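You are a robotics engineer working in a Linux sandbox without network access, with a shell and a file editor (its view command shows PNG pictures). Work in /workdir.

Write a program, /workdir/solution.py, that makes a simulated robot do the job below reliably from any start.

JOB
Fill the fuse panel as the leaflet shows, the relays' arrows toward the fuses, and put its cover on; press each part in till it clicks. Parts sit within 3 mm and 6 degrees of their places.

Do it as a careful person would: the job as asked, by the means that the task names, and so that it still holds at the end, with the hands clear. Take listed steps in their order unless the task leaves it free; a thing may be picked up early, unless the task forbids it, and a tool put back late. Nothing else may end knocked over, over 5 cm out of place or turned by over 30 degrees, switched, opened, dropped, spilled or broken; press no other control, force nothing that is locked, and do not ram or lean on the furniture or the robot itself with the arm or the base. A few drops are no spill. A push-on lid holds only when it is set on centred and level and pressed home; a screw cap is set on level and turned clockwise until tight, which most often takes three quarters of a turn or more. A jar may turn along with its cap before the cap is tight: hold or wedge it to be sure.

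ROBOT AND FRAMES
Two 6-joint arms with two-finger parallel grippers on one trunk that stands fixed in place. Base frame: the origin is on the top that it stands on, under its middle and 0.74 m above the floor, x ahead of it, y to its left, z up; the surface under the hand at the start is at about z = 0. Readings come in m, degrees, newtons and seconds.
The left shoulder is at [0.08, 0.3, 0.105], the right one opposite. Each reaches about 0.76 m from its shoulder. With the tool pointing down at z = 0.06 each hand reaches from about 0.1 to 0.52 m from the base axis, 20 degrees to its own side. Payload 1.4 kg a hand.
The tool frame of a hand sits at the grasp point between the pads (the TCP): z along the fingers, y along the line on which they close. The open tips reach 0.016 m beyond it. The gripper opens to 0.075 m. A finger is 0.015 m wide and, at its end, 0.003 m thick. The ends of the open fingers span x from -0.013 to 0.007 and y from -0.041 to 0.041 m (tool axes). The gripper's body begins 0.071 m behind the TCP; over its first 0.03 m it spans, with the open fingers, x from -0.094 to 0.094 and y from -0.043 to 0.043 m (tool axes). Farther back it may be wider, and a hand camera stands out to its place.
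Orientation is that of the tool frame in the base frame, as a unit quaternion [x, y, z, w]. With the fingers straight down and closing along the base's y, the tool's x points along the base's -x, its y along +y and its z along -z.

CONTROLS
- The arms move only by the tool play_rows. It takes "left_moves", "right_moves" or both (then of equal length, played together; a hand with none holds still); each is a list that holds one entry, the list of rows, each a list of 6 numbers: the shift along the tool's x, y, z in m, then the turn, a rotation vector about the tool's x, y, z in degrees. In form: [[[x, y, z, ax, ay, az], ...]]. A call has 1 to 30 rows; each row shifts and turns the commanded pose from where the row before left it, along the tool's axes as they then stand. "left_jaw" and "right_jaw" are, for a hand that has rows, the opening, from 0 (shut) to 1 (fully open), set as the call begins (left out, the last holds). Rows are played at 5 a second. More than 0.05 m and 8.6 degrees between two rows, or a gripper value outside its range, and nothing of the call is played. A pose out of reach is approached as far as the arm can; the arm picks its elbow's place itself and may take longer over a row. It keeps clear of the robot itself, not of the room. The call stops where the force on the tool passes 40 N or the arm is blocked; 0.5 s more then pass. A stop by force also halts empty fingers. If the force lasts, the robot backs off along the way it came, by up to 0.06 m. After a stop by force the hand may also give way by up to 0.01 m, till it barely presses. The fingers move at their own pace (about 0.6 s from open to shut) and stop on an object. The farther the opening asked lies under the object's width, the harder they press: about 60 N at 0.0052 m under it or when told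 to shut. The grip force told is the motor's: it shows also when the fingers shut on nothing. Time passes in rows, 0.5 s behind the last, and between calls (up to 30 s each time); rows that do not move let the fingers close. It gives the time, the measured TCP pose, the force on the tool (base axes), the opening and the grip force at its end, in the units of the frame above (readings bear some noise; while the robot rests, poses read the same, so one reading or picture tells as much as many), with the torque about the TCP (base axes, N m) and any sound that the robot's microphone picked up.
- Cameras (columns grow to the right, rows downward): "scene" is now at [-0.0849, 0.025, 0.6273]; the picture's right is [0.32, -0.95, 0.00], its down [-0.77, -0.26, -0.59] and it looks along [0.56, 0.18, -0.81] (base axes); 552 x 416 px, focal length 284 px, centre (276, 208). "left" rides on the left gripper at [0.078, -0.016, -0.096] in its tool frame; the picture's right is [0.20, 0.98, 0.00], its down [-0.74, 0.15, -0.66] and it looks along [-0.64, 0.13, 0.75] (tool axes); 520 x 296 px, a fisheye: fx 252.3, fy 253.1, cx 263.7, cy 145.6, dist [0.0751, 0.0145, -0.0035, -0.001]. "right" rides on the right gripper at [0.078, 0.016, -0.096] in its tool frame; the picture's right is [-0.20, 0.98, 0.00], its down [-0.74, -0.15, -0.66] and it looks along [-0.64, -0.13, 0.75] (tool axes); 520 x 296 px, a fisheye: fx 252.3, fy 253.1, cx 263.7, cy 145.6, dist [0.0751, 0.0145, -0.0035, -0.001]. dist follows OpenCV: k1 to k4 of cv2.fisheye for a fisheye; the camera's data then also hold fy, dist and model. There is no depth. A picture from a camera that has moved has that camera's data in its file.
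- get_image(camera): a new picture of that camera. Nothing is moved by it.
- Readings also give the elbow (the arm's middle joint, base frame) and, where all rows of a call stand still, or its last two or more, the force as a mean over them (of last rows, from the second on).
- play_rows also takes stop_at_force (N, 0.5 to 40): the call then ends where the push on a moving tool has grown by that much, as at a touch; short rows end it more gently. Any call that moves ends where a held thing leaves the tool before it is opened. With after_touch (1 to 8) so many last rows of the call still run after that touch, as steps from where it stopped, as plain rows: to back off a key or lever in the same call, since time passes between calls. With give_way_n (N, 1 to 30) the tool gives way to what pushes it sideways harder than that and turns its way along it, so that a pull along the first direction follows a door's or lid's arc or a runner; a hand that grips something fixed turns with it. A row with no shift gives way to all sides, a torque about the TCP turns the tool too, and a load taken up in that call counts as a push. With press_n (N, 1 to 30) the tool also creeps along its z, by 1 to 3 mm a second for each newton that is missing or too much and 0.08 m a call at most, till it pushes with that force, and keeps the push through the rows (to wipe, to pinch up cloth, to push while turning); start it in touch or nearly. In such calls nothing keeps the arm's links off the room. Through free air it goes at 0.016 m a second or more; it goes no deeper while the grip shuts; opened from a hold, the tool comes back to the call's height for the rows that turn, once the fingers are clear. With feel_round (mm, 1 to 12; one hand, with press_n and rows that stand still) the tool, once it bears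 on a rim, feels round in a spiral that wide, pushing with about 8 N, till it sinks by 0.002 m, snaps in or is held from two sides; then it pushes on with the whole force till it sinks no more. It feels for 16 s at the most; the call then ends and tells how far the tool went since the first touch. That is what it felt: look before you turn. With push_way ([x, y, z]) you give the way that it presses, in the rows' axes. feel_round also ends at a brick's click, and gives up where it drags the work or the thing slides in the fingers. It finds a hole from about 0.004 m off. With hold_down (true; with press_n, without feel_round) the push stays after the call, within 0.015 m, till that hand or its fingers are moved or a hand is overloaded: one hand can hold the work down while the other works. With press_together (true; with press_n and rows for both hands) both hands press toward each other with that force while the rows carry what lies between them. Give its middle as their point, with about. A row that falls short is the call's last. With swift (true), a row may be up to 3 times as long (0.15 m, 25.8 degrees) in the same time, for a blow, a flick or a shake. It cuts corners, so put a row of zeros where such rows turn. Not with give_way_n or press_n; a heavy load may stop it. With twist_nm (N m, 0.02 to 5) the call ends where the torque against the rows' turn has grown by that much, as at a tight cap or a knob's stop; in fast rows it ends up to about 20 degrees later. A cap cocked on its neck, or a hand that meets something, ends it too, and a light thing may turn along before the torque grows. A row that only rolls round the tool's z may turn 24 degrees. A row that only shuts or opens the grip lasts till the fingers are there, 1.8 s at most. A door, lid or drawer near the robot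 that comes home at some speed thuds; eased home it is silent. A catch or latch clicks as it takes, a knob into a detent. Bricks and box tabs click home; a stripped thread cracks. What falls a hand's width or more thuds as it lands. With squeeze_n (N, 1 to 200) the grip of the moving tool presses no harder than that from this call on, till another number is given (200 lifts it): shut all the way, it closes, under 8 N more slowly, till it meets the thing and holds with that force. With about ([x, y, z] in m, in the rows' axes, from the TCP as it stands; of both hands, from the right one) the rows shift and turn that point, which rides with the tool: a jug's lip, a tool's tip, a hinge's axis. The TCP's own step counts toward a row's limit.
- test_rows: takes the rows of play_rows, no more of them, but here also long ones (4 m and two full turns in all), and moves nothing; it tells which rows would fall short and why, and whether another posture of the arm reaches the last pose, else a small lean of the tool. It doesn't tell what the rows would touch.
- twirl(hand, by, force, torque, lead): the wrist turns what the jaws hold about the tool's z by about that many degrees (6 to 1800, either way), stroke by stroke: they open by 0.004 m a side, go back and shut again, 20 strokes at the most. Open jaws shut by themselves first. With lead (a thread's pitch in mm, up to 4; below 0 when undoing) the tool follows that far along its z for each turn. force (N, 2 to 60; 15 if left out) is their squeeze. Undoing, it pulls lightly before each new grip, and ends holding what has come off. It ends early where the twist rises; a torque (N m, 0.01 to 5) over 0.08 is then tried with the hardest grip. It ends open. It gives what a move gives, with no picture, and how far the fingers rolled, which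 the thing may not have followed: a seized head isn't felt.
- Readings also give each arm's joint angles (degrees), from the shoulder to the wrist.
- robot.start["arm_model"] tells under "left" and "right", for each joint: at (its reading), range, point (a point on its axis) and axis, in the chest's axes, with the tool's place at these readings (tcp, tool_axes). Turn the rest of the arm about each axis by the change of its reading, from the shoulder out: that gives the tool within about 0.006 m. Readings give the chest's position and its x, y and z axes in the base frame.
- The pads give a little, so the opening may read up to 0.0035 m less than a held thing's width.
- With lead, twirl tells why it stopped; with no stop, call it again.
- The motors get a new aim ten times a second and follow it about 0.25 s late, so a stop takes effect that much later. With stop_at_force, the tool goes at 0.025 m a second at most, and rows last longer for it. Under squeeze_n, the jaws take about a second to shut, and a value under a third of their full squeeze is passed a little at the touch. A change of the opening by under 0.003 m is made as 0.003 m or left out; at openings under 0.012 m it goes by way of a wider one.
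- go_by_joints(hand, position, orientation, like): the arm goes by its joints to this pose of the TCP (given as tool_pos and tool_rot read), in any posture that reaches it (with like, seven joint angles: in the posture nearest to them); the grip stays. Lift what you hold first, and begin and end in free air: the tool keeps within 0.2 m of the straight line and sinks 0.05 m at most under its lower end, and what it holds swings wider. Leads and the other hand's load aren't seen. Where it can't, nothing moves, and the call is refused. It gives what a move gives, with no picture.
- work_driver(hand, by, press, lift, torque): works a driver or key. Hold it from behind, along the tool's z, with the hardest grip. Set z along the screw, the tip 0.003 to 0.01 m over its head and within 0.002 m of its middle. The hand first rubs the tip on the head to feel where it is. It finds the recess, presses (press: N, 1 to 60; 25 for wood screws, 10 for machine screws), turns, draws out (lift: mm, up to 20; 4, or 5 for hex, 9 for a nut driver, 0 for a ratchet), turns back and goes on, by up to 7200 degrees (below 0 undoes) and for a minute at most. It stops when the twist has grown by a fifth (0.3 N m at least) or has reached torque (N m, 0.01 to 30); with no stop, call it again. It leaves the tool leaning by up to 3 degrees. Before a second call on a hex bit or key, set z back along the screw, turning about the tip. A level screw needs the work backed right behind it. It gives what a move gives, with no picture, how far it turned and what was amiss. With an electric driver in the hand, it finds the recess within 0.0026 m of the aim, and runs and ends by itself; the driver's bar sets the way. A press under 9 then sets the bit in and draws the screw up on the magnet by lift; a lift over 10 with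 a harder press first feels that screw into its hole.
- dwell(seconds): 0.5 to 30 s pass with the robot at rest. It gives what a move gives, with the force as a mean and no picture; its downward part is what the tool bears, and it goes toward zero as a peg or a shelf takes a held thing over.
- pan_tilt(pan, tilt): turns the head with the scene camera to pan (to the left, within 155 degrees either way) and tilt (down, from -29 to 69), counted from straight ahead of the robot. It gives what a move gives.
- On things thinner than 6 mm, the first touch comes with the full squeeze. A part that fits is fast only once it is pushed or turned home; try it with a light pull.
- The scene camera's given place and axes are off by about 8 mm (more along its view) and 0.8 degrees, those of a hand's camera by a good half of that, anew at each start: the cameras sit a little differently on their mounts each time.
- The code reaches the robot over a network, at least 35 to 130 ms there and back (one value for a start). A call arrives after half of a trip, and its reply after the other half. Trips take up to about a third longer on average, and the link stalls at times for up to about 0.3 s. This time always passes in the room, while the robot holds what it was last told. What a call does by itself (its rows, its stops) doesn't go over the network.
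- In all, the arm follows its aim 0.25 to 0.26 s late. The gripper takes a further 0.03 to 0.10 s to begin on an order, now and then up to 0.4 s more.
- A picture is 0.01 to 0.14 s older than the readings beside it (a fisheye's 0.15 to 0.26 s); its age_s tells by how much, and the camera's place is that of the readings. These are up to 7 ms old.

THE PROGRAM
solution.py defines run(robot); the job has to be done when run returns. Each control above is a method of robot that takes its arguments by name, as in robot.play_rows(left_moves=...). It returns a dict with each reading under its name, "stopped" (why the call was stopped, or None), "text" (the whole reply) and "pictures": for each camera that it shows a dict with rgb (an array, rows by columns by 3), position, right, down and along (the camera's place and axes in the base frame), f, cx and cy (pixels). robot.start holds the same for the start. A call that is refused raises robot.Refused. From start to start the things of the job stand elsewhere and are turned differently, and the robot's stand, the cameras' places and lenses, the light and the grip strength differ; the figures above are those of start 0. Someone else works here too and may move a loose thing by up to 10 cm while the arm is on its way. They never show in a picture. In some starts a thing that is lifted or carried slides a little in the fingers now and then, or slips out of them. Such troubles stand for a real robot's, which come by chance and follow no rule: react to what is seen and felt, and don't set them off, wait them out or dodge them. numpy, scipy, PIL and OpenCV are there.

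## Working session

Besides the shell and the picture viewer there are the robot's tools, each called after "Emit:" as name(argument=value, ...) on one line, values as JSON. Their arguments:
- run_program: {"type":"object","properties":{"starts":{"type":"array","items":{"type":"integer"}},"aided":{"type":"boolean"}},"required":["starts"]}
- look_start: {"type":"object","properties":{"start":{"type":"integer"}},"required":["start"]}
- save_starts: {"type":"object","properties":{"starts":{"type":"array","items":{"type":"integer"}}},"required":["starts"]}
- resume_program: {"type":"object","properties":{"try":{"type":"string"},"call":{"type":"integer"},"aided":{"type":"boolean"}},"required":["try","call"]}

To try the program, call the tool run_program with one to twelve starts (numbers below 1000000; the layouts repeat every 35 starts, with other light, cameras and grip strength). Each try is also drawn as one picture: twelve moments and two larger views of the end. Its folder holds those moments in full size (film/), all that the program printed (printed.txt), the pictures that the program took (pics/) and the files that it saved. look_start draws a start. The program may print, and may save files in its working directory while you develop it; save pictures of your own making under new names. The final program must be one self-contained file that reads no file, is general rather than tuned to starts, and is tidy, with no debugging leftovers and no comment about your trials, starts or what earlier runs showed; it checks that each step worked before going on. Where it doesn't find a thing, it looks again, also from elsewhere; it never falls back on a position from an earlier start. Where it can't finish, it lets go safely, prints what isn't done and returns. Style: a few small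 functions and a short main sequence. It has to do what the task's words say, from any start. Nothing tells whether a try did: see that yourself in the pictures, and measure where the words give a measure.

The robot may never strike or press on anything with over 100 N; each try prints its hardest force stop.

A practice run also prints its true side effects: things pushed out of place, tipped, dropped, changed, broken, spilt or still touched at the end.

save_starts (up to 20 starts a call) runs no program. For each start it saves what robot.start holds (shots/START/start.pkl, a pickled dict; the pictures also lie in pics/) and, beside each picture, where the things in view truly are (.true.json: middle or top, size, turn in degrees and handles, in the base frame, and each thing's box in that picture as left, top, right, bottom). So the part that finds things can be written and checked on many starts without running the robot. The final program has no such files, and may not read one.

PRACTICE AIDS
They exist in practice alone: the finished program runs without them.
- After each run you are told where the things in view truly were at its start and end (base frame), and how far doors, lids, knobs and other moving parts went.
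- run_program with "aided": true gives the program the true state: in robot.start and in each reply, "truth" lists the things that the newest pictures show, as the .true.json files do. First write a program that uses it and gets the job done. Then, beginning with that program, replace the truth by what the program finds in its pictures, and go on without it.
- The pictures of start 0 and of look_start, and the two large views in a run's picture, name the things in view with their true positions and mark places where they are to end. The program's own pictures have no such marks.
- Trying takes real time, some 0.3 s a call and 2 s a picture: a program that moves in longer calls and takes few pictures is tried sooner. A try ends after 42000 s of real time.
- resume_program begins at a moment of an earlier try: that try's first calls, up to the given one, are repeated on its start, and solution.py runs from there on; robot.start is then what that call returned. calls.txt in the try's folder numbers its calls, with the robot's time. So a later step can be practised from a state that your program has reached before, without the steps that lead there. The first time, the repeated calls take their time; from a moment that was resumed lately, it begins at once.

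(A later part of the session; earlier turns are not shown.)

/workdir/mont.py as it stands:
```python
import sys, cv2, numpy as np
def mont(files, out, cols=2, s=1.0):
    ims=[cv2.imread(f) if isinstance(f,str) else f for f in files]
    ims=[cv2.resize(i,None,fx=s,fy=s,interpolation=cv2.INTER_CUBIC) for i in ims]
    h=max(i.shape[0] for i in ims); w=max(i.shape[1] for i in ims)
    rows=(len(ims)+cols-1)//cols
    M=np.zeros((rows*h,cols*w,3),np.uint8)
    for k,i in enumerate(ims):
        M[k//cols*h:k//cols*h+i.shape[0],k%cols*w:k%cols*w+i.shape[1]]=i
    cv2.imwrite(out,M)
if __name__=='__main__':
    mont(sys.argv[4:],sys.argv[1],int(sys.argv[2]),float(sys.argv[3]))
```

```bash
cd /workdir; python3 - <<'E'
import json,pickle,collections
for s in range(40):
    T={}
    for c in ['scene','left','right']:
        for t in json.load(open(f'shots/{s}/pics/000_{c}.true.json'))['things']:
            T[(t['name'],tuple(t['centre']))]=t
    d=pickle.load(open(f'shots/{s}/start.pkl','rb'))
    cnt=collections.Counter(k[0].replace(' amp fuse','') for k in T)
    print(s,len(T),dict(sorted(cnt.items())),d['head pan, tilt'],round(d['pictures']['scene']['f']),d['pictures']['scene']['position'],d['pictures']['left']['f'],d['left_tool_pos'],d['right_tool_pos'], set(t['tilt'] for t in T.values()))
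E
pip list 2>/dev/null
```

```text
0 16 {'fifty': 2, 'forty': 2, 'grey relay': 3, 'sixty': 2, 'thirty': 2, 'twenty': 3, 'white relay': 2} [18.4, 54.1] 284 [-0.0849  0.025   0.6273] 252.3 [0.3973, 0.2935, 0.1144] [0.3979, -0.2936, 0.1216] {90}
1 16 {'fifty': 2, 'forty': 2, 'grey relay': 3, 'sixty': 2, 'thirty': 3, 'twenty': 3, 'white relay': 1} [-21.3, 63.9] 269 [-0.098  -0.0241  0.6147] 252.3 [0.3978, 0.2939, 0.1142] [0.3974, -0.294, 0.1214] {90}
2 16 {'fifty': 2, 'forty': 2, 'grey relay': 3, 'sixty': 2, 'thirty': 3, 'twenty': 3, 'white relay': 1} [-11.0, 51.7] 206 [-0.0795 -0.0157  0.6307] 252.3 [0.397, 0.2943, 0.1139] [0.3983, -0.2945, 0.1216] {90}
3 16 {'fifty': 2, 'forty': 2, 'grey relay': 3, 'sixty': 2, 'thirty': 3, 'twenty': 2, 'white relay': 2} [-0.1, 55.8] 232 [-8.28e-02 -1.00e-04  6.25e-01] 252.3 [0.3974, 0.2946, 0.1133] [0.3983, -0.2948, 0.1209] {90}
4 16 {'fifty': 2, 'forty': 2, 'grey relay': 3, 'sixty': 2, 'thirty': 3, 'twenty': 3, 'white relay': 1} [11.4, 55.2] 241 [-0.0837  0.0155  0.6257] 252.3 [0.1949, 0.5232, 0.1135] [0.3972, -0.2949, 0.1213] {90}
5 16 {'fifty': 2, 'forty': 1, 'grey relay': 3, 'sixty': 2, 'thirty': 3, 'twenty': 3, 'white relay': 2} [9.4, 56.6] 229 [-0.0848  0.0123  0.6239] 252.3 [0.3972, 0.2938, 0.1132] [0.3988, -0.2941, 0.1214] {90, 91, 92}
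6 16 {'fifty': 2, 'forty': 2, 'grey relay': 3, 'sixty': 2, 'thirty': 3, 'twenty': 3, 'white relay': 1} [-19.5, 57.5] 272 [-0.0892 -0.0251  0.6227] 252.3 [0.3977, 0.2938, 0.1144] [0.3983, -0.2948, 0.1218] {0, 90}
7 16 {'fifty': 2, 'forty': 2, 'grey relay': 3, 'sixty': 2, 'thirty': 3, 'twenty': 3, 'white relay': 1} [-18.3, 53.4] 213 [-0.0841 -0.0251  0.6282] 252.3 [0.3977, 0.2943, 0.1142] [0.398, -0.2945, 0.1216] {90, 34}
8 16 {'fifty': 2, 'forty': 2, 'grey relay': 3, 'sixty': 2, 'thirty': 3, 'twenty': 3, 'white relay': 1} [-20.3, 54.6] 247 [-0.0863 -0.0273  0.6266] 252.3 [0.3971, 0.2949, 0.1146] [0.3978, -0.2952, 0.1217] {90, 91}
9 16 {'fifty': 2, 'forty': 2, 'grey relay': 3, 'sixty': 2, 'thirty': 3, 'twenty': 3, 'white relay': 1} [-20.3, 63.8] 230 [-0.0974 -0.0233  0.6149] 252.3 [0.3972, 0.2945, 0.1137] [0.3972, -0.2949, 0.1213] {90}
10 16 {'fifty': 2, 'forty': 2, 'grey relay': 3, 'sixty': 2, 'thirty': 3, 'twenty': 3, 'white relay': 1} [11.5, 54.7] 224 [-0.083   0.0156  0.6265] 252.3 [0.3968, 0.2944, 0.1139] [0.3976, -0.2942, 0.1212] {90}
11 16 {'fifty': 2, 'forty': 2, 'grey relay': 3, 'sixty': 2, 'thirty': 3, 'twenty': 3, 'white relay': 1} [-15.4, 61.8] 269 [-0.093  -0.0185  0.6172] 252.3 [0.3978, 0.2948, 0.1147] [0.3975, -0.2948, 0.1213] {90}
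12 16 {'fifty': 2, 'forty': 2, 'grey relay': 3, 'sixty': 2, 'thirty': 3, 'twenty': 3, 'white relay': 1} [17.0, 59.6] 210 [-0.0908  0.0212  0.62  ] 252.3 [0.3975, 0.2939, 0.1136] [0.3977, -0.294, 0.1211] {104, 90}
13 16 {'fifty': 2, 'forty': 2, 'grey relay': 3, 'sixty': 2, 'thirty': 3, 'twenty': 3, 'white relay': 1} [-14.5, 63.4] 235 [-0.0948 -0.0168  0.6153] 252.3 [0.3976, 0.2937, 0.1139] [0.3978, -0.2945, 0.1282] {90}
14 16 {'fifty': 2, 'forty': 2, 'grey relay': 3, 'sixty': 2, 'thirty': 3, 'twenty': 3, 'white relay': 1} [15.8, 58.6] 274 [-0.0891  0.0201  0.6213] 252.3 [0.3979, 0.2944, 0.1143] [0.3983, -0.2949, 0.1216] {90}
15 16 {'fifty': 2, 'forty': 2, 'grey relay': 3, 'sixty': 2, 'thirty': 3, 'twenty': 3, 'white relay': 1} [8.0, 55.1] 269 [-0.0828  0.0109  0.6259] 252.3 [0.3982, 0.2947, 0.1186] [0.3978, -0.2945, 0.1256] {90}
16 16 {'fifty': 2, 'forty': 2, 'grey relay': 3, 'sixty': 2, 'thirty': 3, 'twenty': 3, 'white relay': 1} [-22.9, 65.9] 270 [-0.1012 -0.0248  0.6125] 252.3 [0.3969, 0.295, 0.114] [0.398, -0.2952, 0.1212] {90, 103}
17 16 {'fifty': 2, 'forty': 2, 'grey relay': 3, 'sixty': 2, 'thirty': 3, 'twenty': 3, 'white relay': 1} [14.9, 57.2] 274 [-0.0871  0.0195  0.6231] 252.3 [0.3975, 0.2932, 0.105] [0.3986, -0.2947, 0.1214] {90, 60}
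18 16 {'fifty': 2, 'forty': 2, 'grey relay': 3, 'sixty': 2, 'thirty': 3, 'twenty': 3, 'white relay': 1} [20.4, 57.7] 283 [-0.0899  0.0261  0.6225] 252.3 [0.3961, 0.2939, 0.1152] [0.3985, -0.2945, 0.1218] {105, 90}
19 16 {'fifty': 2, 'forty': 2, 'grey relay': 3, 'sixty': 2, 'thirty': 3, 'twenty': 3, 'white relay': 1} [-18.0, 64.8] 284 [-0.0978 -0.0202  0.6138] 252.3 [0.3979, 0.2938, 0.1209] [0.3992, -0.2944, 0.1275] {104, 90}
20 16 {'fifty': 2, 'forty': 1, 'grey relay': 3, 'sixty': 2, 'thirty': 3, 'twenty': 3, 'white relay': 2} [-1.3, 54.8] 248 [-0.0816 -0.0018  0.6263] 252.3 [0.3971, 0.2939, 0.1152] [0.3984, -0.2941, 0.1221] {0, 90}
21 16 {'fifty': 2, 'forty': 2, 'grey relay': 3, 'sixty': 2, 'thirty': 3, 'twenty': 3, 'white relay': 1} [-17.4, 54.2] 278 [-0.0846 -0.0236  0.6271] 252.3 [0.3972, 0.2941, 0.1205] [0.397, -0.2946, 0.1262] {90}
22 16 {'fifty': 2, 'forty': 2, 'grey relay': 3, 'sixty': 2, 'thirty': 3, 'twenty': 2, 'white relay': 2} [6.8, 58.0] 286 [-0.086   0.0089  0.622 ] 252.3 [0.3964, 0.2944, 0.1142] [0.3976, -0.2941, 0.1213] {90}
23 16 {'fifty': 2, 'forty': 2, 'grey relay': 3, 'sixty': 2, 'thirty': 3, 'twenty': 3, 'white relay': 1} [-24.3, 68.7] 217 [-0.1056 -0.0246  0.6094] 252.3 [0.3975, 0.2933, 0.1163] [0.3972, -0.2949, 0.1227] {0, 90}
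24 16 {'fifty': 2, 'forty': 2, 'grey relay': 2, 'sixty': 2, 'thirty': 3, 'twenty': 3, 'white relay': 2} [-10.3, 53.6] 242 [-0.0815 -0.0142  0.628 ] 252.3 [0.3979, 0.2939, 0.1238] [0.3962, -0.2948, 0.1299] {90}
25 16 {'fifty': 2, 'forty': 2, 'grey relay': 3, 'sixty': 2, 'thirty': 3, 'twenty': 3, 'white relay': 1} [-15.4, 56.1] 276 [-0.0859 -0.0205  0.6246] 252.3 [0.3978, 0.2939, 0.1141] [0.3982, -0.2945, 0.1215] {81, 90}
26 16 {'clear cover': 1, 'fifty': 2, 'forty': 2, 'grey relay': 2, 'sixty': 2, 'thirty': 3, 'twenty': 3, 'white relay': 1} [-6.9, 53.3] 251 [-0.0805 -0.0096  0.6284] 252.3 [0.3982, 0.2944, 0.1135] [0.3978, -0.2944, 0.1214] {0, 90}
27 16 {'fifty': 2, 'forty': 2, 'grey relay': 3, 'sixty': 2, 'thirty': 3, 'twenty': 3, 'white relay': 1} [-2.2, 64.2] 258 [-0.0938 -0.0025  0.6144] 252.3 [0.3969, 0.2946, 0.1146] [0.397, -0.2946, 0.1218] {90}
28 16 {'fifty': 1, 'forty': 2, 'grey relay': 3, 'sixty': 2, 'thirty': 3, 'twenty': 3, 'white relay': 2} [17.7, 54.5] 263 [-0.0851  0.024   0.6267] 252.3 [0.3968, 0.2944, 0.1142] [0.3976, -0.2943, 0.1214] {90}
29 16 {'fifty': 2, 'forty': 2, 'grey relay': 3, 'sixty': 2, 'thirty': 3, 'twenty': 3, 'white relay': 1} [0.3, 60.2] 262 [-8.840e-02  3.000e-04  6.191e-01] 252.3 [0.3972, 0.2946, 0.1137] [0.3971, -0.295, 0.1211] {90}
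30 16 {'fifty': 2, 'forty': 2, 'grey relay': 3, 'sixty': 2, 'thirty': 3, 'twenty': 3, 'white relay': 1} [-1.8, 58.1] 273 [-0.0855 -0.0023  0.6215] 252.3 [0.3971, 0.2948, 0.114] [0.3982, -0.294, 0.1213] {90}
31 16 {'fifty': 2, 'forty': 2, 'grey relay': 3, 'sixty': 2, 'thirty': 3, 'twenty': 3, 'white relay': 1} [-15.9, 62.7] 259 [-0.0942 -0.0187  0.6163] 252.3 [0.3973, 0.2946, 0.1139] [0.3977, -0.2944, 0.1215] {90, 83}
32 16 {'fifty': 2, 'forty': 2, 'grey relay': 2, 'sixty': 2, 'thirty': 3, 'twenty': 3, 'white relay': 2} [-1.3, 56.1] 265 [-0.0832 -0.0018  0.6246] 252.3 [0.3979, 0.294, 0.1141] [0.3976, -0.2941, 0.1212] {90}
33 16 {'fifty': 2, 'forty': 2, 'grey relay': 3, 'sixty': 2, 'thirty': 3, 'twenty': 3, 'white relay': 1} [24.9, 56.4] 277 [-0.0907  0.0321  0.6241] 252.3 [0.1857, 0.6289, 0.1138] [0.3977, -0.2943, 0.1215] {90}
34 16 {'fifty': 2, 'forty': 2, 'grey relay': 3, 'sixty': 2, 'thirty': 3, 'twenty': 3, 'white relay': 1} [20.9, 59.7] 223 [-0.0924  0.0258  0.6199] 252.3 [0.3973, 0.2942, 0.1142] [0.3978, -0.295, 0.1213] {90}
35 16 {'fifty': 2, 'forty': 2, 'grey relay': 3, 'sixty': 2, 'thirty': 2, 'twenty': 3, 'white relay': 2} [17.2, 59.5] 272 [-0.0908  0.0214  0.6201] 252.3 [0.3974, 0.2935, 0.1146] [0.3977, -0.2935, 0.1218] {90}
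36 16 {'fifty': 2, 'forty': 2, 'grey relay': 3, 'sixty': 2, 'thirty': 3, 'twenty': 3, 'white relay': 1} [-24.0, 62.7] 233 [-0.0975 -0.0278  0.6162] 252.3 [0.3981, 0.294, 0.1143] [0.3973, -0.2943, 0.1214] {90}
37 16 {'fifty': 2, 'forty': 2, 'grey relay': 3, 'sixty': 2, 'thirty': 3, 'twenty': 3, 'white relay': 1} [-20.9, 54.4] 272 [-0.0864 -0.0281  0.6268] 252.3 [0.3969, 0.2941, 0.1139] [0.3982, -0.2946, 0.1214] {90}
38 16 {'fifty': 2, 'forty': 2, 'grey relay': 3, 'sixty': 2, 'thirty': 3, 'twenty': 3, 'white relay': 1} [-0.5, 58.4] 251 [-0.0862 -0.0007  0.6215] 252.3 [0.3973, 0.2946, 0.1135] [0.3983, -0.2948, 0.1211] {90}
39 16 {'fifty': 2, 'forty': 2, 'grey relay': 3, 'sixty': 2, 'thirty': 3, 'twenty': 3, 'white relay': 1} [6.6, 55.9] 259 [-0.0836  0.0088  0.6248] 252.3 [0.1951, 0.5233, 0.1135] [0.3972, -0.2949, 0.1212] {90}
```

```bash
cd /workdir; python3 -m pip list 2>/dev/null | head -50; python3 -c "import matplotlib; print(matplotlib.__version__)"; which gcc g++ cc; python3 - <<'E'
import json,pickle,collections, numpy as np, cv2
M=np.full((900,1900,3),255,np.uint8)
def px(p): return (int(950-p[1]*1000),int(800-p[0]*1000))
for x in np.arange(0,0.8,0.1): cv2.line(M,px((x,-0.9)),px((x,0.9)),(220,220,220))
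for y in np.arange(-0.9,0.91,0.1): cv2.line(M,px((0,y)),px((0.7,y)),(220,220,220))
for y in (0.3,-0.3): cv2.circle(M,px((0.06,y)),40,(0,0,0),2)
for s in range(35):
    T={}
    for ss in [s,s+35]:
      if ss>39: continue
      for c in ['scene','left','right']:
        for t in json.load(open(f'shots/{ss}/pics/000_{c}.true.json'))['things']:
            T[(t['name'],tuple(t['centre']))]=t
    for t in T.values():
        if t['tilt']!=90 or (abs(t['centre'][2]-0.005)>0.0015 and abs(t['centre'][2]-0.014)>0.0015): print(s,t)
        c=t['centre']
        col=(0,0,255) if 'fuse' in t['name'] else (0,0,0)
        cv2.circle(M,px(c),4,col,-1)
        cv2.putText(M,str(s),(px(c)[0]+4,px(c)[1]),0,0.3,col)
cv2.imwrite('v/a.png',M)
E
```

```text
5 {'name': 'fifty amp fuse', 'centre': [0.303, 0.335, 0.005], 'size': [0.009, 0.029, 0.034], 'yaw': -162.0, 'tilt': 92, 'foot_top_z': [0.0, 0.01]}
5 {'name': 'white relay', 'centre': [0.346, 0.07, 0.014], 'size': [0.028, 0.028, 0.038], 'yaw': -2.0, 'tilt': 91, 'foot_top_z': [0.0, 0.029], 'box': [547, -22, 562, 2]}
6 {'name': 'grey relay', 'centre': [0.255, -0.506, 0.025], 'size': [0.028, 0.028, 0.038], 'yaw': -119.0, 'tilt': 0, 'foot_top_z': [0.007, 0.044], 'box': [-37, -64, 27, 10]}
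7 {'name': 'fifty amp fuse', 'centre': [0.425, -0.112, 0.021], 'size': [0.009, 0.029, 0.034], 'yaw': -27.0, 'tilt': 34, 'foot_top_z': [-0.002, 0.043], 'box': [431, 48, 464, 70]}
8 {'name': 'grey relay', 'centre': [0.298, -0.327, 0.014], 'size': [0.028, 0.028, 0.038], 'yaw': 172.0, 'tilt': 91, 'foot_top_z': [0.0, 0.029], 'box': [154, -91, 221, -23]}
12 {'name': 'grey relay', 'centre': [0.312, 0.063, 0.018], 'size': [0.028, 0.028, 0.038], 'yaw': -117.0, 'tilt': 104, 'foot_top_z': [0.0, 0.036]}
14 {'name': 'thirty amp fuse', 'centre': [0.336, 0.347, 0.007], 'size': [0.009, 0.029, 0.034], 'yaw': 68.0, 'tilt': 90, 'foot_top_z': [0.0, 0.014]}
16 {'name': 'fifty amp fuse', 'centre': [0.326, -0.065, 0.009], 'size': [0.009, 0.029, 0.034], 'yaw': 90.0, 'tilt': 103, 'foot_top_z': [0.0, 0.018], 'box': [473, -72, 508, -23]}
17 {'name': 'sixty amp fuse', 'centre': [0.426, 0.303, 0.009], 'size': [0.009, 0.029, 0.034], 'yaw': 0.0, 'tilt': 60, 'foot_top_z': [-0.004, 0.021]}
18 {'name': 'thirty amp fuse', 'centre': [0.311, 0.334, 0.009], 'size': [0.009, 0.029, 0.034], 'yaw': 136.0, 'tilt': 105, 'foot_top_z': [0.0, 0.018]}
19 {'name': 'twenty amp fuse', 'centre': [0.257, -0.019, 0.009], 'size': [0.009, 0.029, 0.034], 'yaw': 142.0, 'tilt': 104, 'foot_top_z': [0.0, 0.017]}
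20 {'name': 'thirty amp fuse', 'centre': [0.303, 0.372, 0.025], 'size': [0.009, 0.029, 0.034], 'yaw': -90.0, 'tilt': 0, 'foot_top_z': [0.008, 0.042]}
23 {'name': 'grey relay', 'centre': [0.255, -0.505, 0.025], 'size': [0.028, 0.028, 0.038], 'yaw': -90.0, 'tilt': 0, 'foot_top_z': [0.007, 0.044], 'box': [-37, -65, 31, 11]}
25 {'name': 'fifty amp fuse', 'centre': [0.319, -0.017, 0.011], 'size': [0.009, 0.029, 0.034], 'yaw': 136.0, 'tilt': 81, 'foot_top_z': [0.001, 0.02]}
26 {'name': 'clear cover', 'centre': [0.541, -0.329, 0.028], 'size': [0.221, 0.171, 0.056], 'yaw': -123.0, 'tilt': 0, 'foot_top_z': [0.0, 0.057], 'box': [153, 81, 352, 240]}
31 {'name': 'forty amp fuse', 'centre': [0.33, -0.007, 0.007], 'size': [0.009, 0.029, 0.034], 'yaw': 90.0, 'tilt': 83, 'foot_top_z': [-0.001, 0.016], 'box': [531, -61, 553, -26]}
31 {'name': 'grey relay', 'centre': [0.337, -0.289, 0.018], 'size': [0.028, 0.028, 0.038], 'yaw': -82.0, 'tilt': 90, 'foot_top_z': [0.0, 0.036], 'box': [207, -37, 267, 24]}Traceback (most recent call last):
  File "<string>", line 1, in <module>
    import matplotlib; print(matplotlib.__version__)
    ^^^^^^^^^^^^^^^^^
ModuleNotFoundError: No module named 'matplotlib'
which: no gcc in (/usr/local/sbin:/usr/local/bin:/usr/sbin:/usr/bin:/sbin:/bin)
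which: no g++ in (/usr/local/sbin:/usr/local/bin:/usr/sbin:/usr/bin:/sbin:/bin)
which: no cc in (/usr/local/sbin:/usr/local/bin:/usr/sbin:/usr/bin:/sbin:/bin)
```

View /workdir/v/a.png

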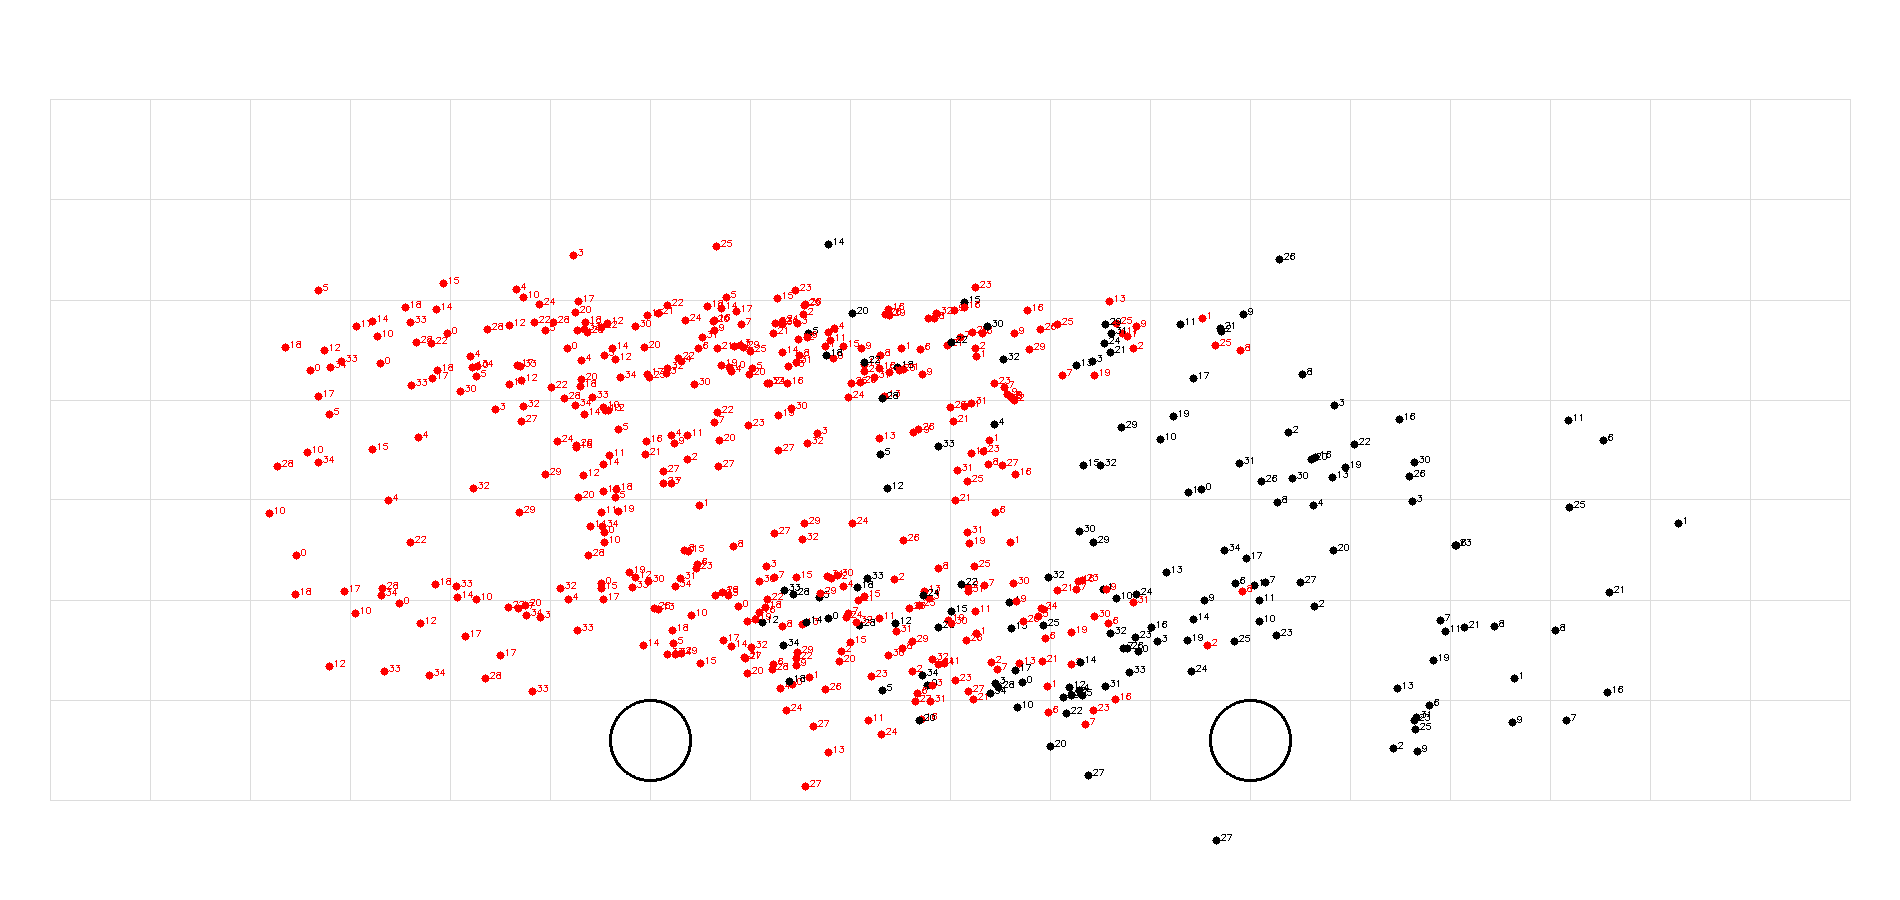

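```bash
cd /workdir; cat > kin.py <<'E'
import numpy as np
from scipy.spatial.transform import Rotation as Rot
def rv(v): return Rot.from_rotvec(v).as_matrix()
def pose(R,p):
    T=np.eye(4); T[:3,:3]=R; T[:3,3]=p; return T
def unit(v):
    v=np.asarray(v,float); return v/np.linalg.norm(v)
class Kin:
    def __init__(s,m,chest):
        k=[0,1,3,4,5,6]
        s.at=np.radians(np.array(m['at'])[k]); s.rng=np.radians(np.array(m['range'])[k])
        s.pt=np.array(m['point'])[k]+chest; s.ax=np.array([unit(m['axis'][i]) for i in k])
        s.T0=pose(Rot.from_matrix(np.array(m['tool_axes']).T).as_matrix(),np.array(m['tcp'])+chest)
    def fk(s,q,full=False):
        T=np.eye(4); P=[];A=[]
        for i in range(6):
            P.append(T[:3,:3]@s.pt[i]+T[:3,3]); A.append(T[:3,:3]@s.ax[i])
            R=rv(s.ax[i]*(q[i]-s.at[i])); T=T@pose(R,s.pt[i]-R@s.pt[i])
        T=T@s.T0
        return (T,np.array(P),np.array(A)) if full else T
    def ik(s,G,q0=None):
        q=s.at.copy() if q0 is None else np.array(q0,float)
        for it in range(60):
            T,P,A=s.fk(q,True)
            e=np.r_[G[:3,3]-T[:3,3],0.2*Rot.from_matrix(G[:3,:3]@T[:3,:3].T).as_rotvec()]
            if np.linalg.norm(e)<1e-4: return q
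            J=np.r_[np.cross(A,T[:3,3]-P).T,0.2*A.T]
            dq=np.linalg.solve(J.T@J+1e-4*np.eye(6),J.T@e)
            q=np.clip(q+dq*min(1,0.4/np.abs(dq).max()),s.rng[:,0],s.rng[:,1])
        return None
E
python3 - <<'E'
import pickle,numpy as np
from kin import *
np.set_printoptions(precision=4,suppress=True,linewidth=150)
for st in (0,4,33):
  d=pickle.load(open(f'shots/{st}/start.pkl','rb'))
  for h in ('left','right'):
    K=Kin(d['arm_model'][h],np.array(d['chest position']))
    T,P,A=K.fk(np.radians([0,0,90,90,90,0]),True)
    print(st,h,np.degrees(K.at)); print(np.c_[P,A]); print(T)
E
cat > solution.py <<'E'
import sys
sys.path.insert(0,'/workdir')
import numpy as np, os, pickle
from kin import *
def run(robot):
    print(os.getcwd(), sys.version, os.listdir('.'), [a for a in dir(robot) if not a.startswith('_')])
    print(robot.start.get('truth'))
    d=robot.start
    K={h:Kin(d['arm_model'][h],np.array(d['chest position'])) for h in ('left','right')}
    def go(h,p,z,y):
        z=unit(z); y=unit(np.array(y)-np.dot(y,z)*z); R=np.c_[np.cross(y,z),y,z]
        q=K[h].ik(pose(R,p)); print('ik',None if q is None else np.degrees(q).round())
        try:
            r=robot.go_by_joints(hand=h,position=list(p),orientation=list(Rot.from_matrix(R).as_quat()))
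            print(r['text'], list(r['pictures']))
        except robot.Refused as e: print('refused',e)
    go('left',[0.15,0.55,0.2],[0,0,-1],[-1,0.3,0])
    go('right',[0.15,-0.55,0.2],[0,0,-1],[1,0.3,0])
    r=robot.pan_tilt(pan=0,tilt=50); print(r['text'],list(r['pictures']))
    r=robot.get_image(camera='scene'); print(r['text'],list(r['pictures']))
    go('left',[0.33,0.0,0.25],[0,0,-1],[0,1,0])
    robot.get_image(camera='left')
    go('left',[0.48,0.12,0.2],[0.3,0,-1],[0,1,0])
    robot.get_image(camera='left')
    go('left',[0.48,0.12,0.12],[0.6,0,-1],[0,1,0])
    robot.get_image(camera='left')
    go('left',[0.28,0.0,0.13],[-0.6,0,-1],[0,1,0])
    robot.get_image(camera='left')
    go('left',[0.28,0.0,0.08],[-0.6,0,-1],[0,1,0])
    robot.get_image(camera='left')
    go('left',[0.33,0.0,0.07],[0,0,-1],[0,1,0])
    robot.get_image(camera='left')
    robot.get_image(camera='scene')
    r=robot.play_rows(left_moves=[[[0,0,-0.02,0,0,0]]],left_jaw=0.2); print(r['text'],list(r['pictures']))
    robot.get_image(camera='left')
E
```

```text
0 left [ 0.61 25.18 76.23 79.26 89.21  0.84]
[[ 0.06    0.2999  0.0641  0.      0.     -1.    ]
 [ 0.08    0.2999  0.105   0.0001  1.      0.    ]
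 [ 0.08    0.2999  0.369   0.0001  1.     -0.    ]
 [ 0.325   0.2999  0.429   0.0001  1.     -0.    ]
 [ 0.3645  0.2999  0.355   1.     -0.0001 -0.0001]
 [ 0.325   0.2999  0.3197  0.0001 -0.0001  1.    ]]
[[-1.     -0.0001 -0.0001  0.281 ]
 [-0.0001  1.      0.0001  0.2999]
 [ 0.0001  0.0001 -1.      0.1887]
 [ 0.      0.      0.      1.    ]]
0 right [ 0.58 25.94 73.63 81.67 89.23  0.82]
[[ 0.06   -0.3001  0.0641  0.      0.      1.    ]
 [ 0.08   -0.3001  0.105  -0.0001  1.      0.    ]
 [ 0.08   -0.3001  0.369  -0.0001  1.     -0.    ]
 [ 0.325  -0.3     0.429  -0.0001  1.     -0.    ]
 [ 0.3645 -0.3001  0.355  -1.     -0.0001  0.0002]
 [ 0.325  -0.3001  0.3197 -0.0001 -0.0001 -1.    ]]
[[-1.      0.     -0.0001  0.281 ]
 [ 0.      1.     -0.0001 -0.3001]
 [ 0.0001 -0.0001 -1.      0.1887]
 [ 0.      0.      0.      1.    ]]
4 left [-51.09   3.74 103.44  73.38  90.48 -50.28]
[[ 0.06    0.3     0.0641  0.      0.     -1.    ]
 [ 0.08    0.2999  0.105   0.      1.      0.    ]
 [ 0.08    0.3     0.3691  0.      1.      0.    ]
 [ 0.325   0.3     0.429   0.      1.     -0.    ]
 [ 0.3646  0.3     0.355   1.     -0.     -0.0001]
 [ 0.325   0.3     0.3197  0.0001 -0.0001  1.    ]]
[[-1.     -0.     -0.0001  0.281 ]
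 [-0.      1.      0.0001  0.3   ]
 [ 0.0001  0.0001 -1.      0.1887]
 [ 0.      0.      0.      1.    ]]
4 right [ 0.45 25.95 73.71 81.75 89.4   0.83]
[[ 0.06   -0.3     0.0641  0.      0.      1.    ]
 [ 0.08   -0.3     0.105  -0.      1.      0.    ]
 [ 0.08   -0.3     0.369  -0.      1.      0.    ]
 [ 0.325  -0.2999  0.4291 -0.      1.      0.    ]
 [ 0.3645 -0.2999  0.355  -1.     -0.     -0.0001]
 [ 0.325  -0.3     0.3197  0.0001  0.     -1.    ]]
[[-1.     -0.0001  0.0001  0.281 ]
 [-0.0001  1.      0.0001 -0.2999]
 [-0.0001  0.0001 -1.      0.1887]
 [ 0.      0.      0.      1.    ]]
33 left [-62.57  21.88  81.03  77.11  90.5  -61.46]
[[ 0.0602  0.2999  0.064   0.      0.     -1.    ]
 [ 0.0801  0.2999  0.1049  0.0001  1.      0.    ]
 [ 0.0802  0.2999  0.369   0.0001  1.      0.    ]
 [ 0.3252  0.2998  0.4289  0.0001  1.      0.    ]
 [ 0.3647  0.2999  0.3549  1.     -0.0001  0.    ]
 [ 0.3252  0.2998  0.3196  0.0001 -0.0001  1.    ]]
[[-1.      0.0002 -0.      0.2811]
 [ 0.0002  1.      0.0001  0.2999]
 [ 0.      0.0001 -1.      0.1886]
 [ 0.      0.      0.      1.    ]]
33 right [ 0.51 26.01 73.56 81.8  89.3   0.88]
[[ 0.0602 -0.3001  0.064   0.      0.      1.    ]
 [ 0.0802 -0.3001  0.1049 -0.0001  1.      0.    ]
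 [ 0.0802 -0.3001  0.3689 -0.0001  1.      0.    ]
 [ 0.3252 -0.3001  0.4289 -0.0001  1.      0.    ]
 [ 0.3646 -0.3001  0.3549 -1.     -0.0001  0.0001]
 [ 0.3252 -0.3001  0.3196 -0.0001 -0.     -1.    ]]
[[-1.     -0.0001 -0.0001  0.2812]
 [-0.0001  1.      0.     -0.3001]
 [ 0.0001  0.     -1.      0.1886]
 [ 0.      0.      0.      1.    ]]
```

Emit:
run_program(starts=[3], aided=true)

```text
start 3: the program ran to its end; ended at 6 s after 19 calls; force stops 0; side effects: none; picture: runs/004_start3/film.png
truly, at the start (base frame, m): fifty amp fuse middle [0.477, 0.153, 0.005], turned 30.0 degrees; thirty amp fuse middle [0.545, 0.377, 0.005], turned -72.0 degrees; twenty amp fuse middle [0.427, 0.284, 0.005], turned -90.0 degrees; sixty amp fuse middle [0.47, 0.373, 0.005], turned 84.0 degrees; forty amp fuse middle [0.234, 0.184, 0.005], turned -134.0 degrees; thirty amp fuse middle [0.367, 0.133, 0.005], turned -170.0 degrees; sixty amp fuse middle [0.184, -0.088, 0.005], turned -21.0 degrees; fifty amp fuse middle [0.391, 0.455, 0.005], turned 164.0 degrees; twenty amp fuse middle [0.455, 0.21, 0.005], turned 88.0 degrees; forty amp fuse middle [0.202, 0.021, 0.005], turned -86.0 degrees; thirty amp fuse middle [0.115, 0.018, 0.005], turned -164.0 degrees; grey relay middle [0.159, -0.207, 0.014], turned -145.0 degrees; white relay middle [0.117, -0.045, 0.014], turned 45.0 degrees; grey relay middle [0.395, -0.384, 0.014], turned -80.0 degrees; grey relay middle [0.439, -0.142, 0.014], turned 155.0 degrees; white relay middle [0.299, -0.462, 0.014], turned -13.0 degrees
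truly, at the end (base frame, m): fifty amp fuse middle [0.477, 0.153, 0.005], turned 30.0 degrees; thirty amp fuse middle [0.545, 0.377, 0.005], turned -72.0 degrees; twenty amp fuse middle [0.427, 0.284, 0.005], turned -90.0 degrees; sixty amp fuse middle [0.47, 0.373, 0.005], turned 84.0 degrees; forty amp fuse middle [0.234, 0.184, 0.005], turned -134.0 degrees; thirty amp fuse middle [0.367, 0.133, 0.005], turned -170.0 degrees; twenty amp fuse middle [0.183, 0.41, 0.005], turned 25.0 degrees; sixty amp fuse middle [0.184, -0.088, 0.005], turned -21.0 degrees; fifty amp fuse middle [0.391, 0.455, 0.005], turned 164.0 degrees; twenty amp fuse middle [0.455, 0.21, 0.005], turned 88.0 degrees; forty amp fuse middle [0.202, 0.021, 0.005], turned -86.0 degrees; thirty amp fuse middle [0.115, 0.018, 0.005], turned -164.0 degrees; grey relay middle [0.159, -0.207, 0.014], turned -145.0 degrees; white relay middle [0.117, -0.045, 0.014], turned 45.0 degrees; grey relay middle [0.395, -0.384, 0.014], turned -80.0 degrees; grey relay middle [0.439, -0.142, 0.014], turned 155.0 degrees

ik None
refused it found no way there; nothing moved
ik [ 26.  24.  79.  49. 103.  23.]
time: 3.1
left_tool_pos: [0.469, 0.1129, 0.1112]
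left_tool_rot: [0.033, 0.971, -0.006, 0.237]
left_wrist_force: [3.9, -2.1, 0.8]
left_torque: [0.05, 0.06, -0.04]
left_opening: 0.0749
left_grasp_force: 0.1
left_joint angles: [26.6, 24.9, 0.0, 78.5, 51.1, 100.5, 20.3]
left_elbow: [0.1769, 0.241, 0.345]
right_tool_pos: [0.3984, -0.2947, 0.1209]
right_tool_rot: [0.003, 1.0, 0.005, -0.01]
right_wrist_force: [-0.1, 0.5, 0.0]
right_torque: [0.02, 0.03, 0.02]
right_opening: 0.0749
right_grasp_force: 0.0
right_joint angles: [0.5, 26.0, 0.0, 73.6, 81.5, 89.4, 0.9]
right_elbow: [0.1959, -0.299, 0.3421]
chest position: [-0.0001, 0.0001, 0.105]
chest axes: [[1.0, 0.0, 0.0], [0.0, 1.0, 0.0], [0.0, 0.0, 1.0]]
head pan, tilt: [-0.1, 50.1] []
ik None
refused it found no way there; nothing moved
ik None
refused it found no way there; nothing moved
ik [44. 38. 67. 76. 90. 44.]
time: 4.7
left_tool_pos: [0.3309, -0.0063, 0.0645]
left_tool_rot: [0.032, 0.999, -0.005, 0.019]
left_wrist_force: [-6.2, 2.8, -1.9]
left_torque: [0.06, -0.14, -0.03]
left_opening: 0.0749
left_grasp_force: 0.1
left_joint angles: [44.9, 37.5, 0.0, 68.1, 72.4, 91.0, 41.2]
left_elbow: [0.1881, 0.1718, 0.315]
right_tool_pos: [0.3984, -0.2947, 0.1209]
right_tool_rot: [0.003, 1.0, 0.005, -0.01]
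right_wrist_force: [-1.3, 0.3, -0.5]
right_torque: [0.0, 0.0, 0.02]
right_opening: 0.0749
right_grasp_force: 0.1
right_joint angles: [0.5, 26.0, 0.0, 73.6, 81.5, 89.4, 0.9]
right_elbow: [0.1959, -0.299, 0.3421]
chest position: [-0.0001, 0.0001, 0.105]
chest axes: [[1.0, 0.0, 0.0], [0.0, 1.0, 0.0], [0.0, 0.0, 1.0]]
head pan, tilt: [-0.1, 50.1] []
time: 6.3
left_tool_pos: [0.3299, 0.0012, 0.0909]
left_tool_rot: [0.005, 1.0, 0.002, 0.004]
left_wrist_force: [-4.7, 4.4, -1.5]
left_torque: [0.0, -0.07, -0.01]
left_opening: 0.0149
left_grasp_force: 0.1
left_joint angles: [43.8, 37.6, 0.0, 62.2, 79.9, 90.5, 43.2]
left_elbow: [0.1909, 0.1749, 0.314]
right_tool_pos: [0.3984, -0.2946, 0.1209]
right_tool_rot: [0.003, 1.0, 0.005, -0.01]
right_wrist_force: [0.5, -0.5, 0.6]
right_torque: [-0.03, -0.04, -0.02]
right_opening: 0.0749
right_grasp_force: 0.0
right_joint angles: [0.5, 26.0, 0.0, 73.6, 81.5, 89.4, 0.9]
right_elbow: [0.1959, -0.299, 0.3421]
left joints allow a turn about the tool's z of: [170.0, -70.0]
chest position: [-0.0001, 0.0001, 0.105]
chest axes: [[1.0, 0.0, 0.0], [0.0, 1.0, 0.0], [0.0, 0.0, 1.0]]
head pan, tilt: [-0.1, 50.1] []
```

```bash
cd /workdir; ls -R runs/004_start3; head -60 runs/004_start3/printed.txt | cut -c1-600; cat runs/004_start3/calls.txt
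```

```text
runs/004_start3:
calls.txt
film
film.png
pics
printed.txt
solution.py

runs/004_start3/film:
00_0s.png
01_0s.png
02_2s.png
03_2s.png
04_2s.png
05_2s.png
06_5s.png
07_5s.png
08_5s.png
09_5s.png
10_6s.png
11_6s.png

runs/004_start3/pics:
000_left.json
000_left.png
000_right.json
000_right.png
000_scene.json
000_scene.png
004_scene.json
004_scene.png
006_left.json
006_left.png
008_left.json
008_left.png
010_left.json
010_left.png
012_left.json
012_left.png
014_left.json
014_left.png
016_left.json
016_left.png
017_scene.json
017_scene.png
019_left.json
019_left.png
/workdir/runs/004_start3 3.13.15 (main, Aug  5 2026, 12:25:43) [GCC 15.3.0] ['.link', 'solution.py', 'printed.txt', 'pics'] ['Refused', 'start']
[{'name': 'fifty amp fuse', 'centre': [0.477, 0.153, 0.005], 'size': [0.009, 0.029, 0.034], 'yaw': 30.0, 'tilt': 90, 'foot_top_z': [0.0, 0.009]}, {'name': 'thirty amp fuse', 'centre': [0.545, 0.377, 0.005], 'size': [0.009, 0.029, 0.034], 'yaw': -72.0, 'tilt': 90, 'foot_top_z': [0.0, 0.009]}, {'name': 'twenty amp fuse', 'centre': [0.427, 0.284, 0.005], 'size': [0.009, 0.029, 0.034], 'yaw': -90.0, 'tilt': 90, 'foot_top_z': [0.0, 0.009]}, {'name': 'sixty amp fuse', 'centre': [0.47, 0.373, 0.005], 'size': [0.009, 0.029, 0.034], 'yaw': 84.0, 'tilt': 90, 'foot_top_z': [0.0, 0.009]}, {'name': 'forty 
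ik None
refused it found no way there; nothing moved
ik None
refused it found no way there; nothing moved
time: 1.4
left_tool_pos: [0.3975, 0.2943, 0.1133]
left_tool_rot: [-0.003, 1.0, -0.005, -0.006]
left_wrist_force: [0.3, 0.0, -0.6]
left_torque: [-0.01, -0.03, -0.04]
left_opening: 0.0749
left_grasp_force: 0.0
left_joint angles: [0.6, 25.2, 0.0, 76.4, 79.1, 89.4, 0.8]
left_elbow: [0.192, 0.2991, 0.3439]
right_tool_pos: [0.3984, -0.2946, 0.1209]
right_tool_rot: [0.003, 1.0, 0.005, -0.01]
right_wrist_force: [0.0, 0.7, 0.1]
right_torque: [0.01, -0.03, 0.01]
right_opening: 0.0749
right_grasp_force: 0.0
right_joint angles: [0.5, 26.0, 0.0, 73.6, 81.5, 89.4, 0.9]
right_elbow: [0.1959, -0.299, 0.3421]
chest position: [-0.0001, 0.0001, 0.105]
chest axes: [[1.0, 0.0, 0.0], [0.0, 1.0, 0.0], [0.0, 0.0, 1.0]]
head pan, tilt: [-0.1, 50.1] []
taken ['scene']
ik None
refused it found no way there; nothing moved
ik None
refused it found no way there; nothing moved
ik [ 26.  24.  79.  49. 103.  23.]
time: 3.1
left_tool_pos: [0.469, 0.1129, 0.1112]
left_tool_rot: [0.033, 0.971, -0.006, 0.237]
left_wrist_force: [3.9, -2.1, 0.8]
left_torque: [0.05, 0.06, -0.04]
left_opening: 0.0749
left_grasp_force: 0.1
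left_joint angles: [26.6, 24.9, 0.0, 78.5, 51.1, 100.5, 20.3]
left_elbow: [0.1769, 0.241, 0.345]
right_tool_pos: [0.3984, -0.2947, 0.1209]
right_tool_rot: [0.003, 1.0, 0.005, -0.01]
right_wrist_force: [-0.1, 0.5, 0.0]
right_torque: [0.02, 0.03, 0.02]
right_opening: 0.0749
right_grasp_force: 0.0
right_joint angles: [0.5, 26.0, 0.0, 73.6, 81.5, 89.4, 0.9]
right_elbow: [0.1959, -0.299, 0.3421]
chest position: [-0.0001, 0.0001, 0.105]
chest axes: [[1.0, 0.0, 0.0], [0.0, 1.0, 0.0], [0.0, 0.0, 1.0]]
head pan, tilt: [-0.1, 50.1] []
ik None
refused it found no way there; nothing moved
ik None
refused it found no way there; nothing moved
ik [44. 38. 67. 76. 90. 44.]
time: 4.7
left_tool_pos: [0.3309, -0.0063, 0.0645]
left_tool_rot: [0.032, 0.999, -0.005, 0.019]
1 1.4 s pan_tilt
2 1.5 s get_image
3 1.7 s get_image
4 2.0 s get_image
5 3.1 s go_by_joints
6 3.2 s get_image
7 3.5 s get_image
8 3.7 s get_image
9 4.7 s go_by_joints
10 4.8 s get_image
11 5.0 s get_image
12 6.3 s play_rows
13 6.4 s get_image
```

View /workdir/runs/004_start3/film.png

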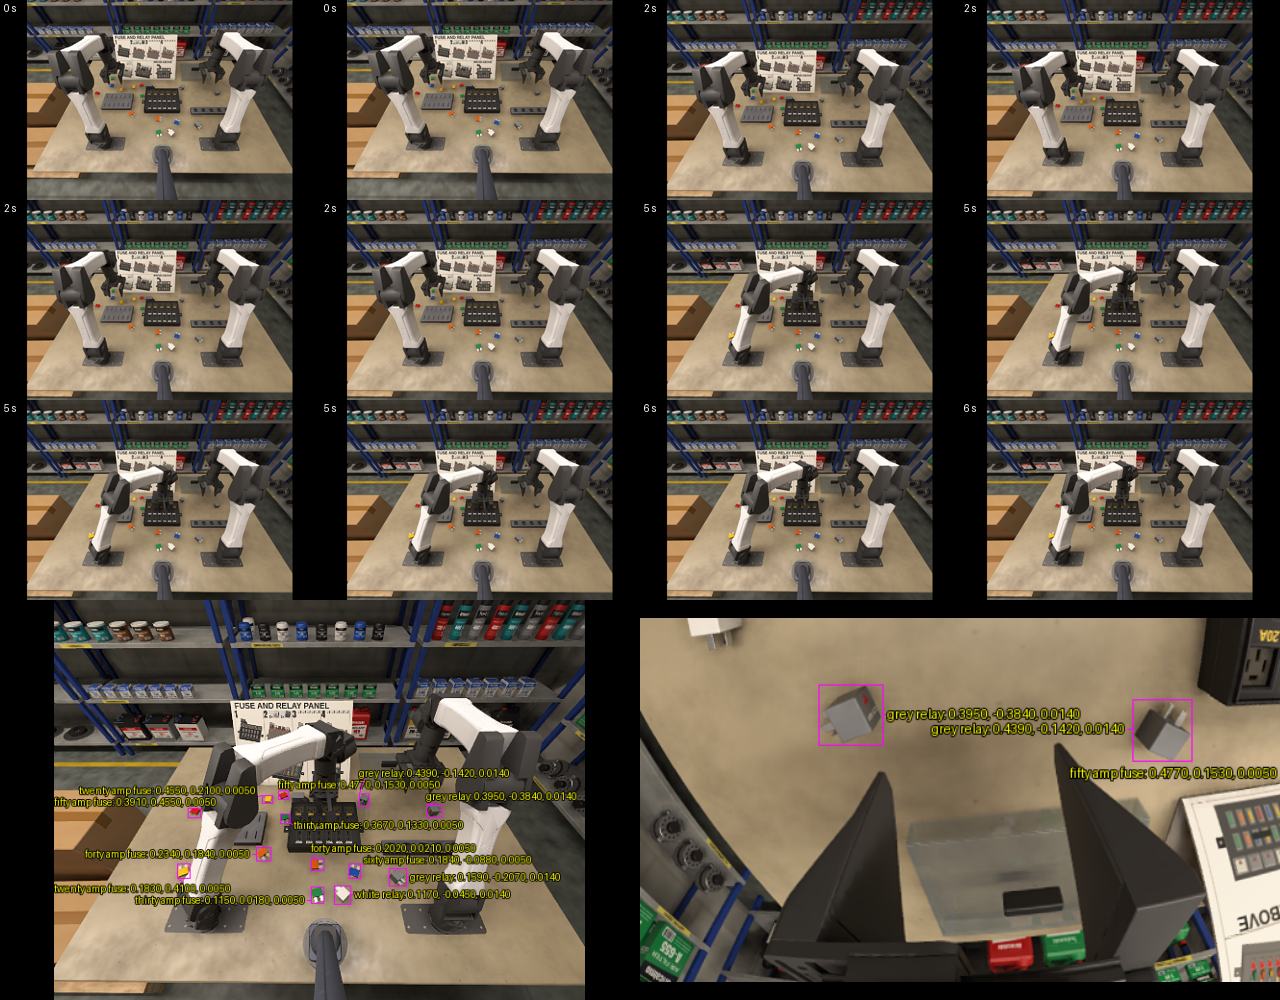

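```bash
cd /workdir; R=runs/004_start3/pics; python3 - <<'E'
import cv2
from mont import mont
R='runs/004_start3/pics/'
mont([cv2.rotate(cv2.imread(R+f),cv2.ROTATE_180) for f in ['010_left.png','016_left.png','019_left.png']],'v/a.png',1,2.5)
i=cv2.imread(R+'017_scene.png'); mont([i[100:300,150:380]],'v/b.png',1,5)
E
```

```text
(no output)
```

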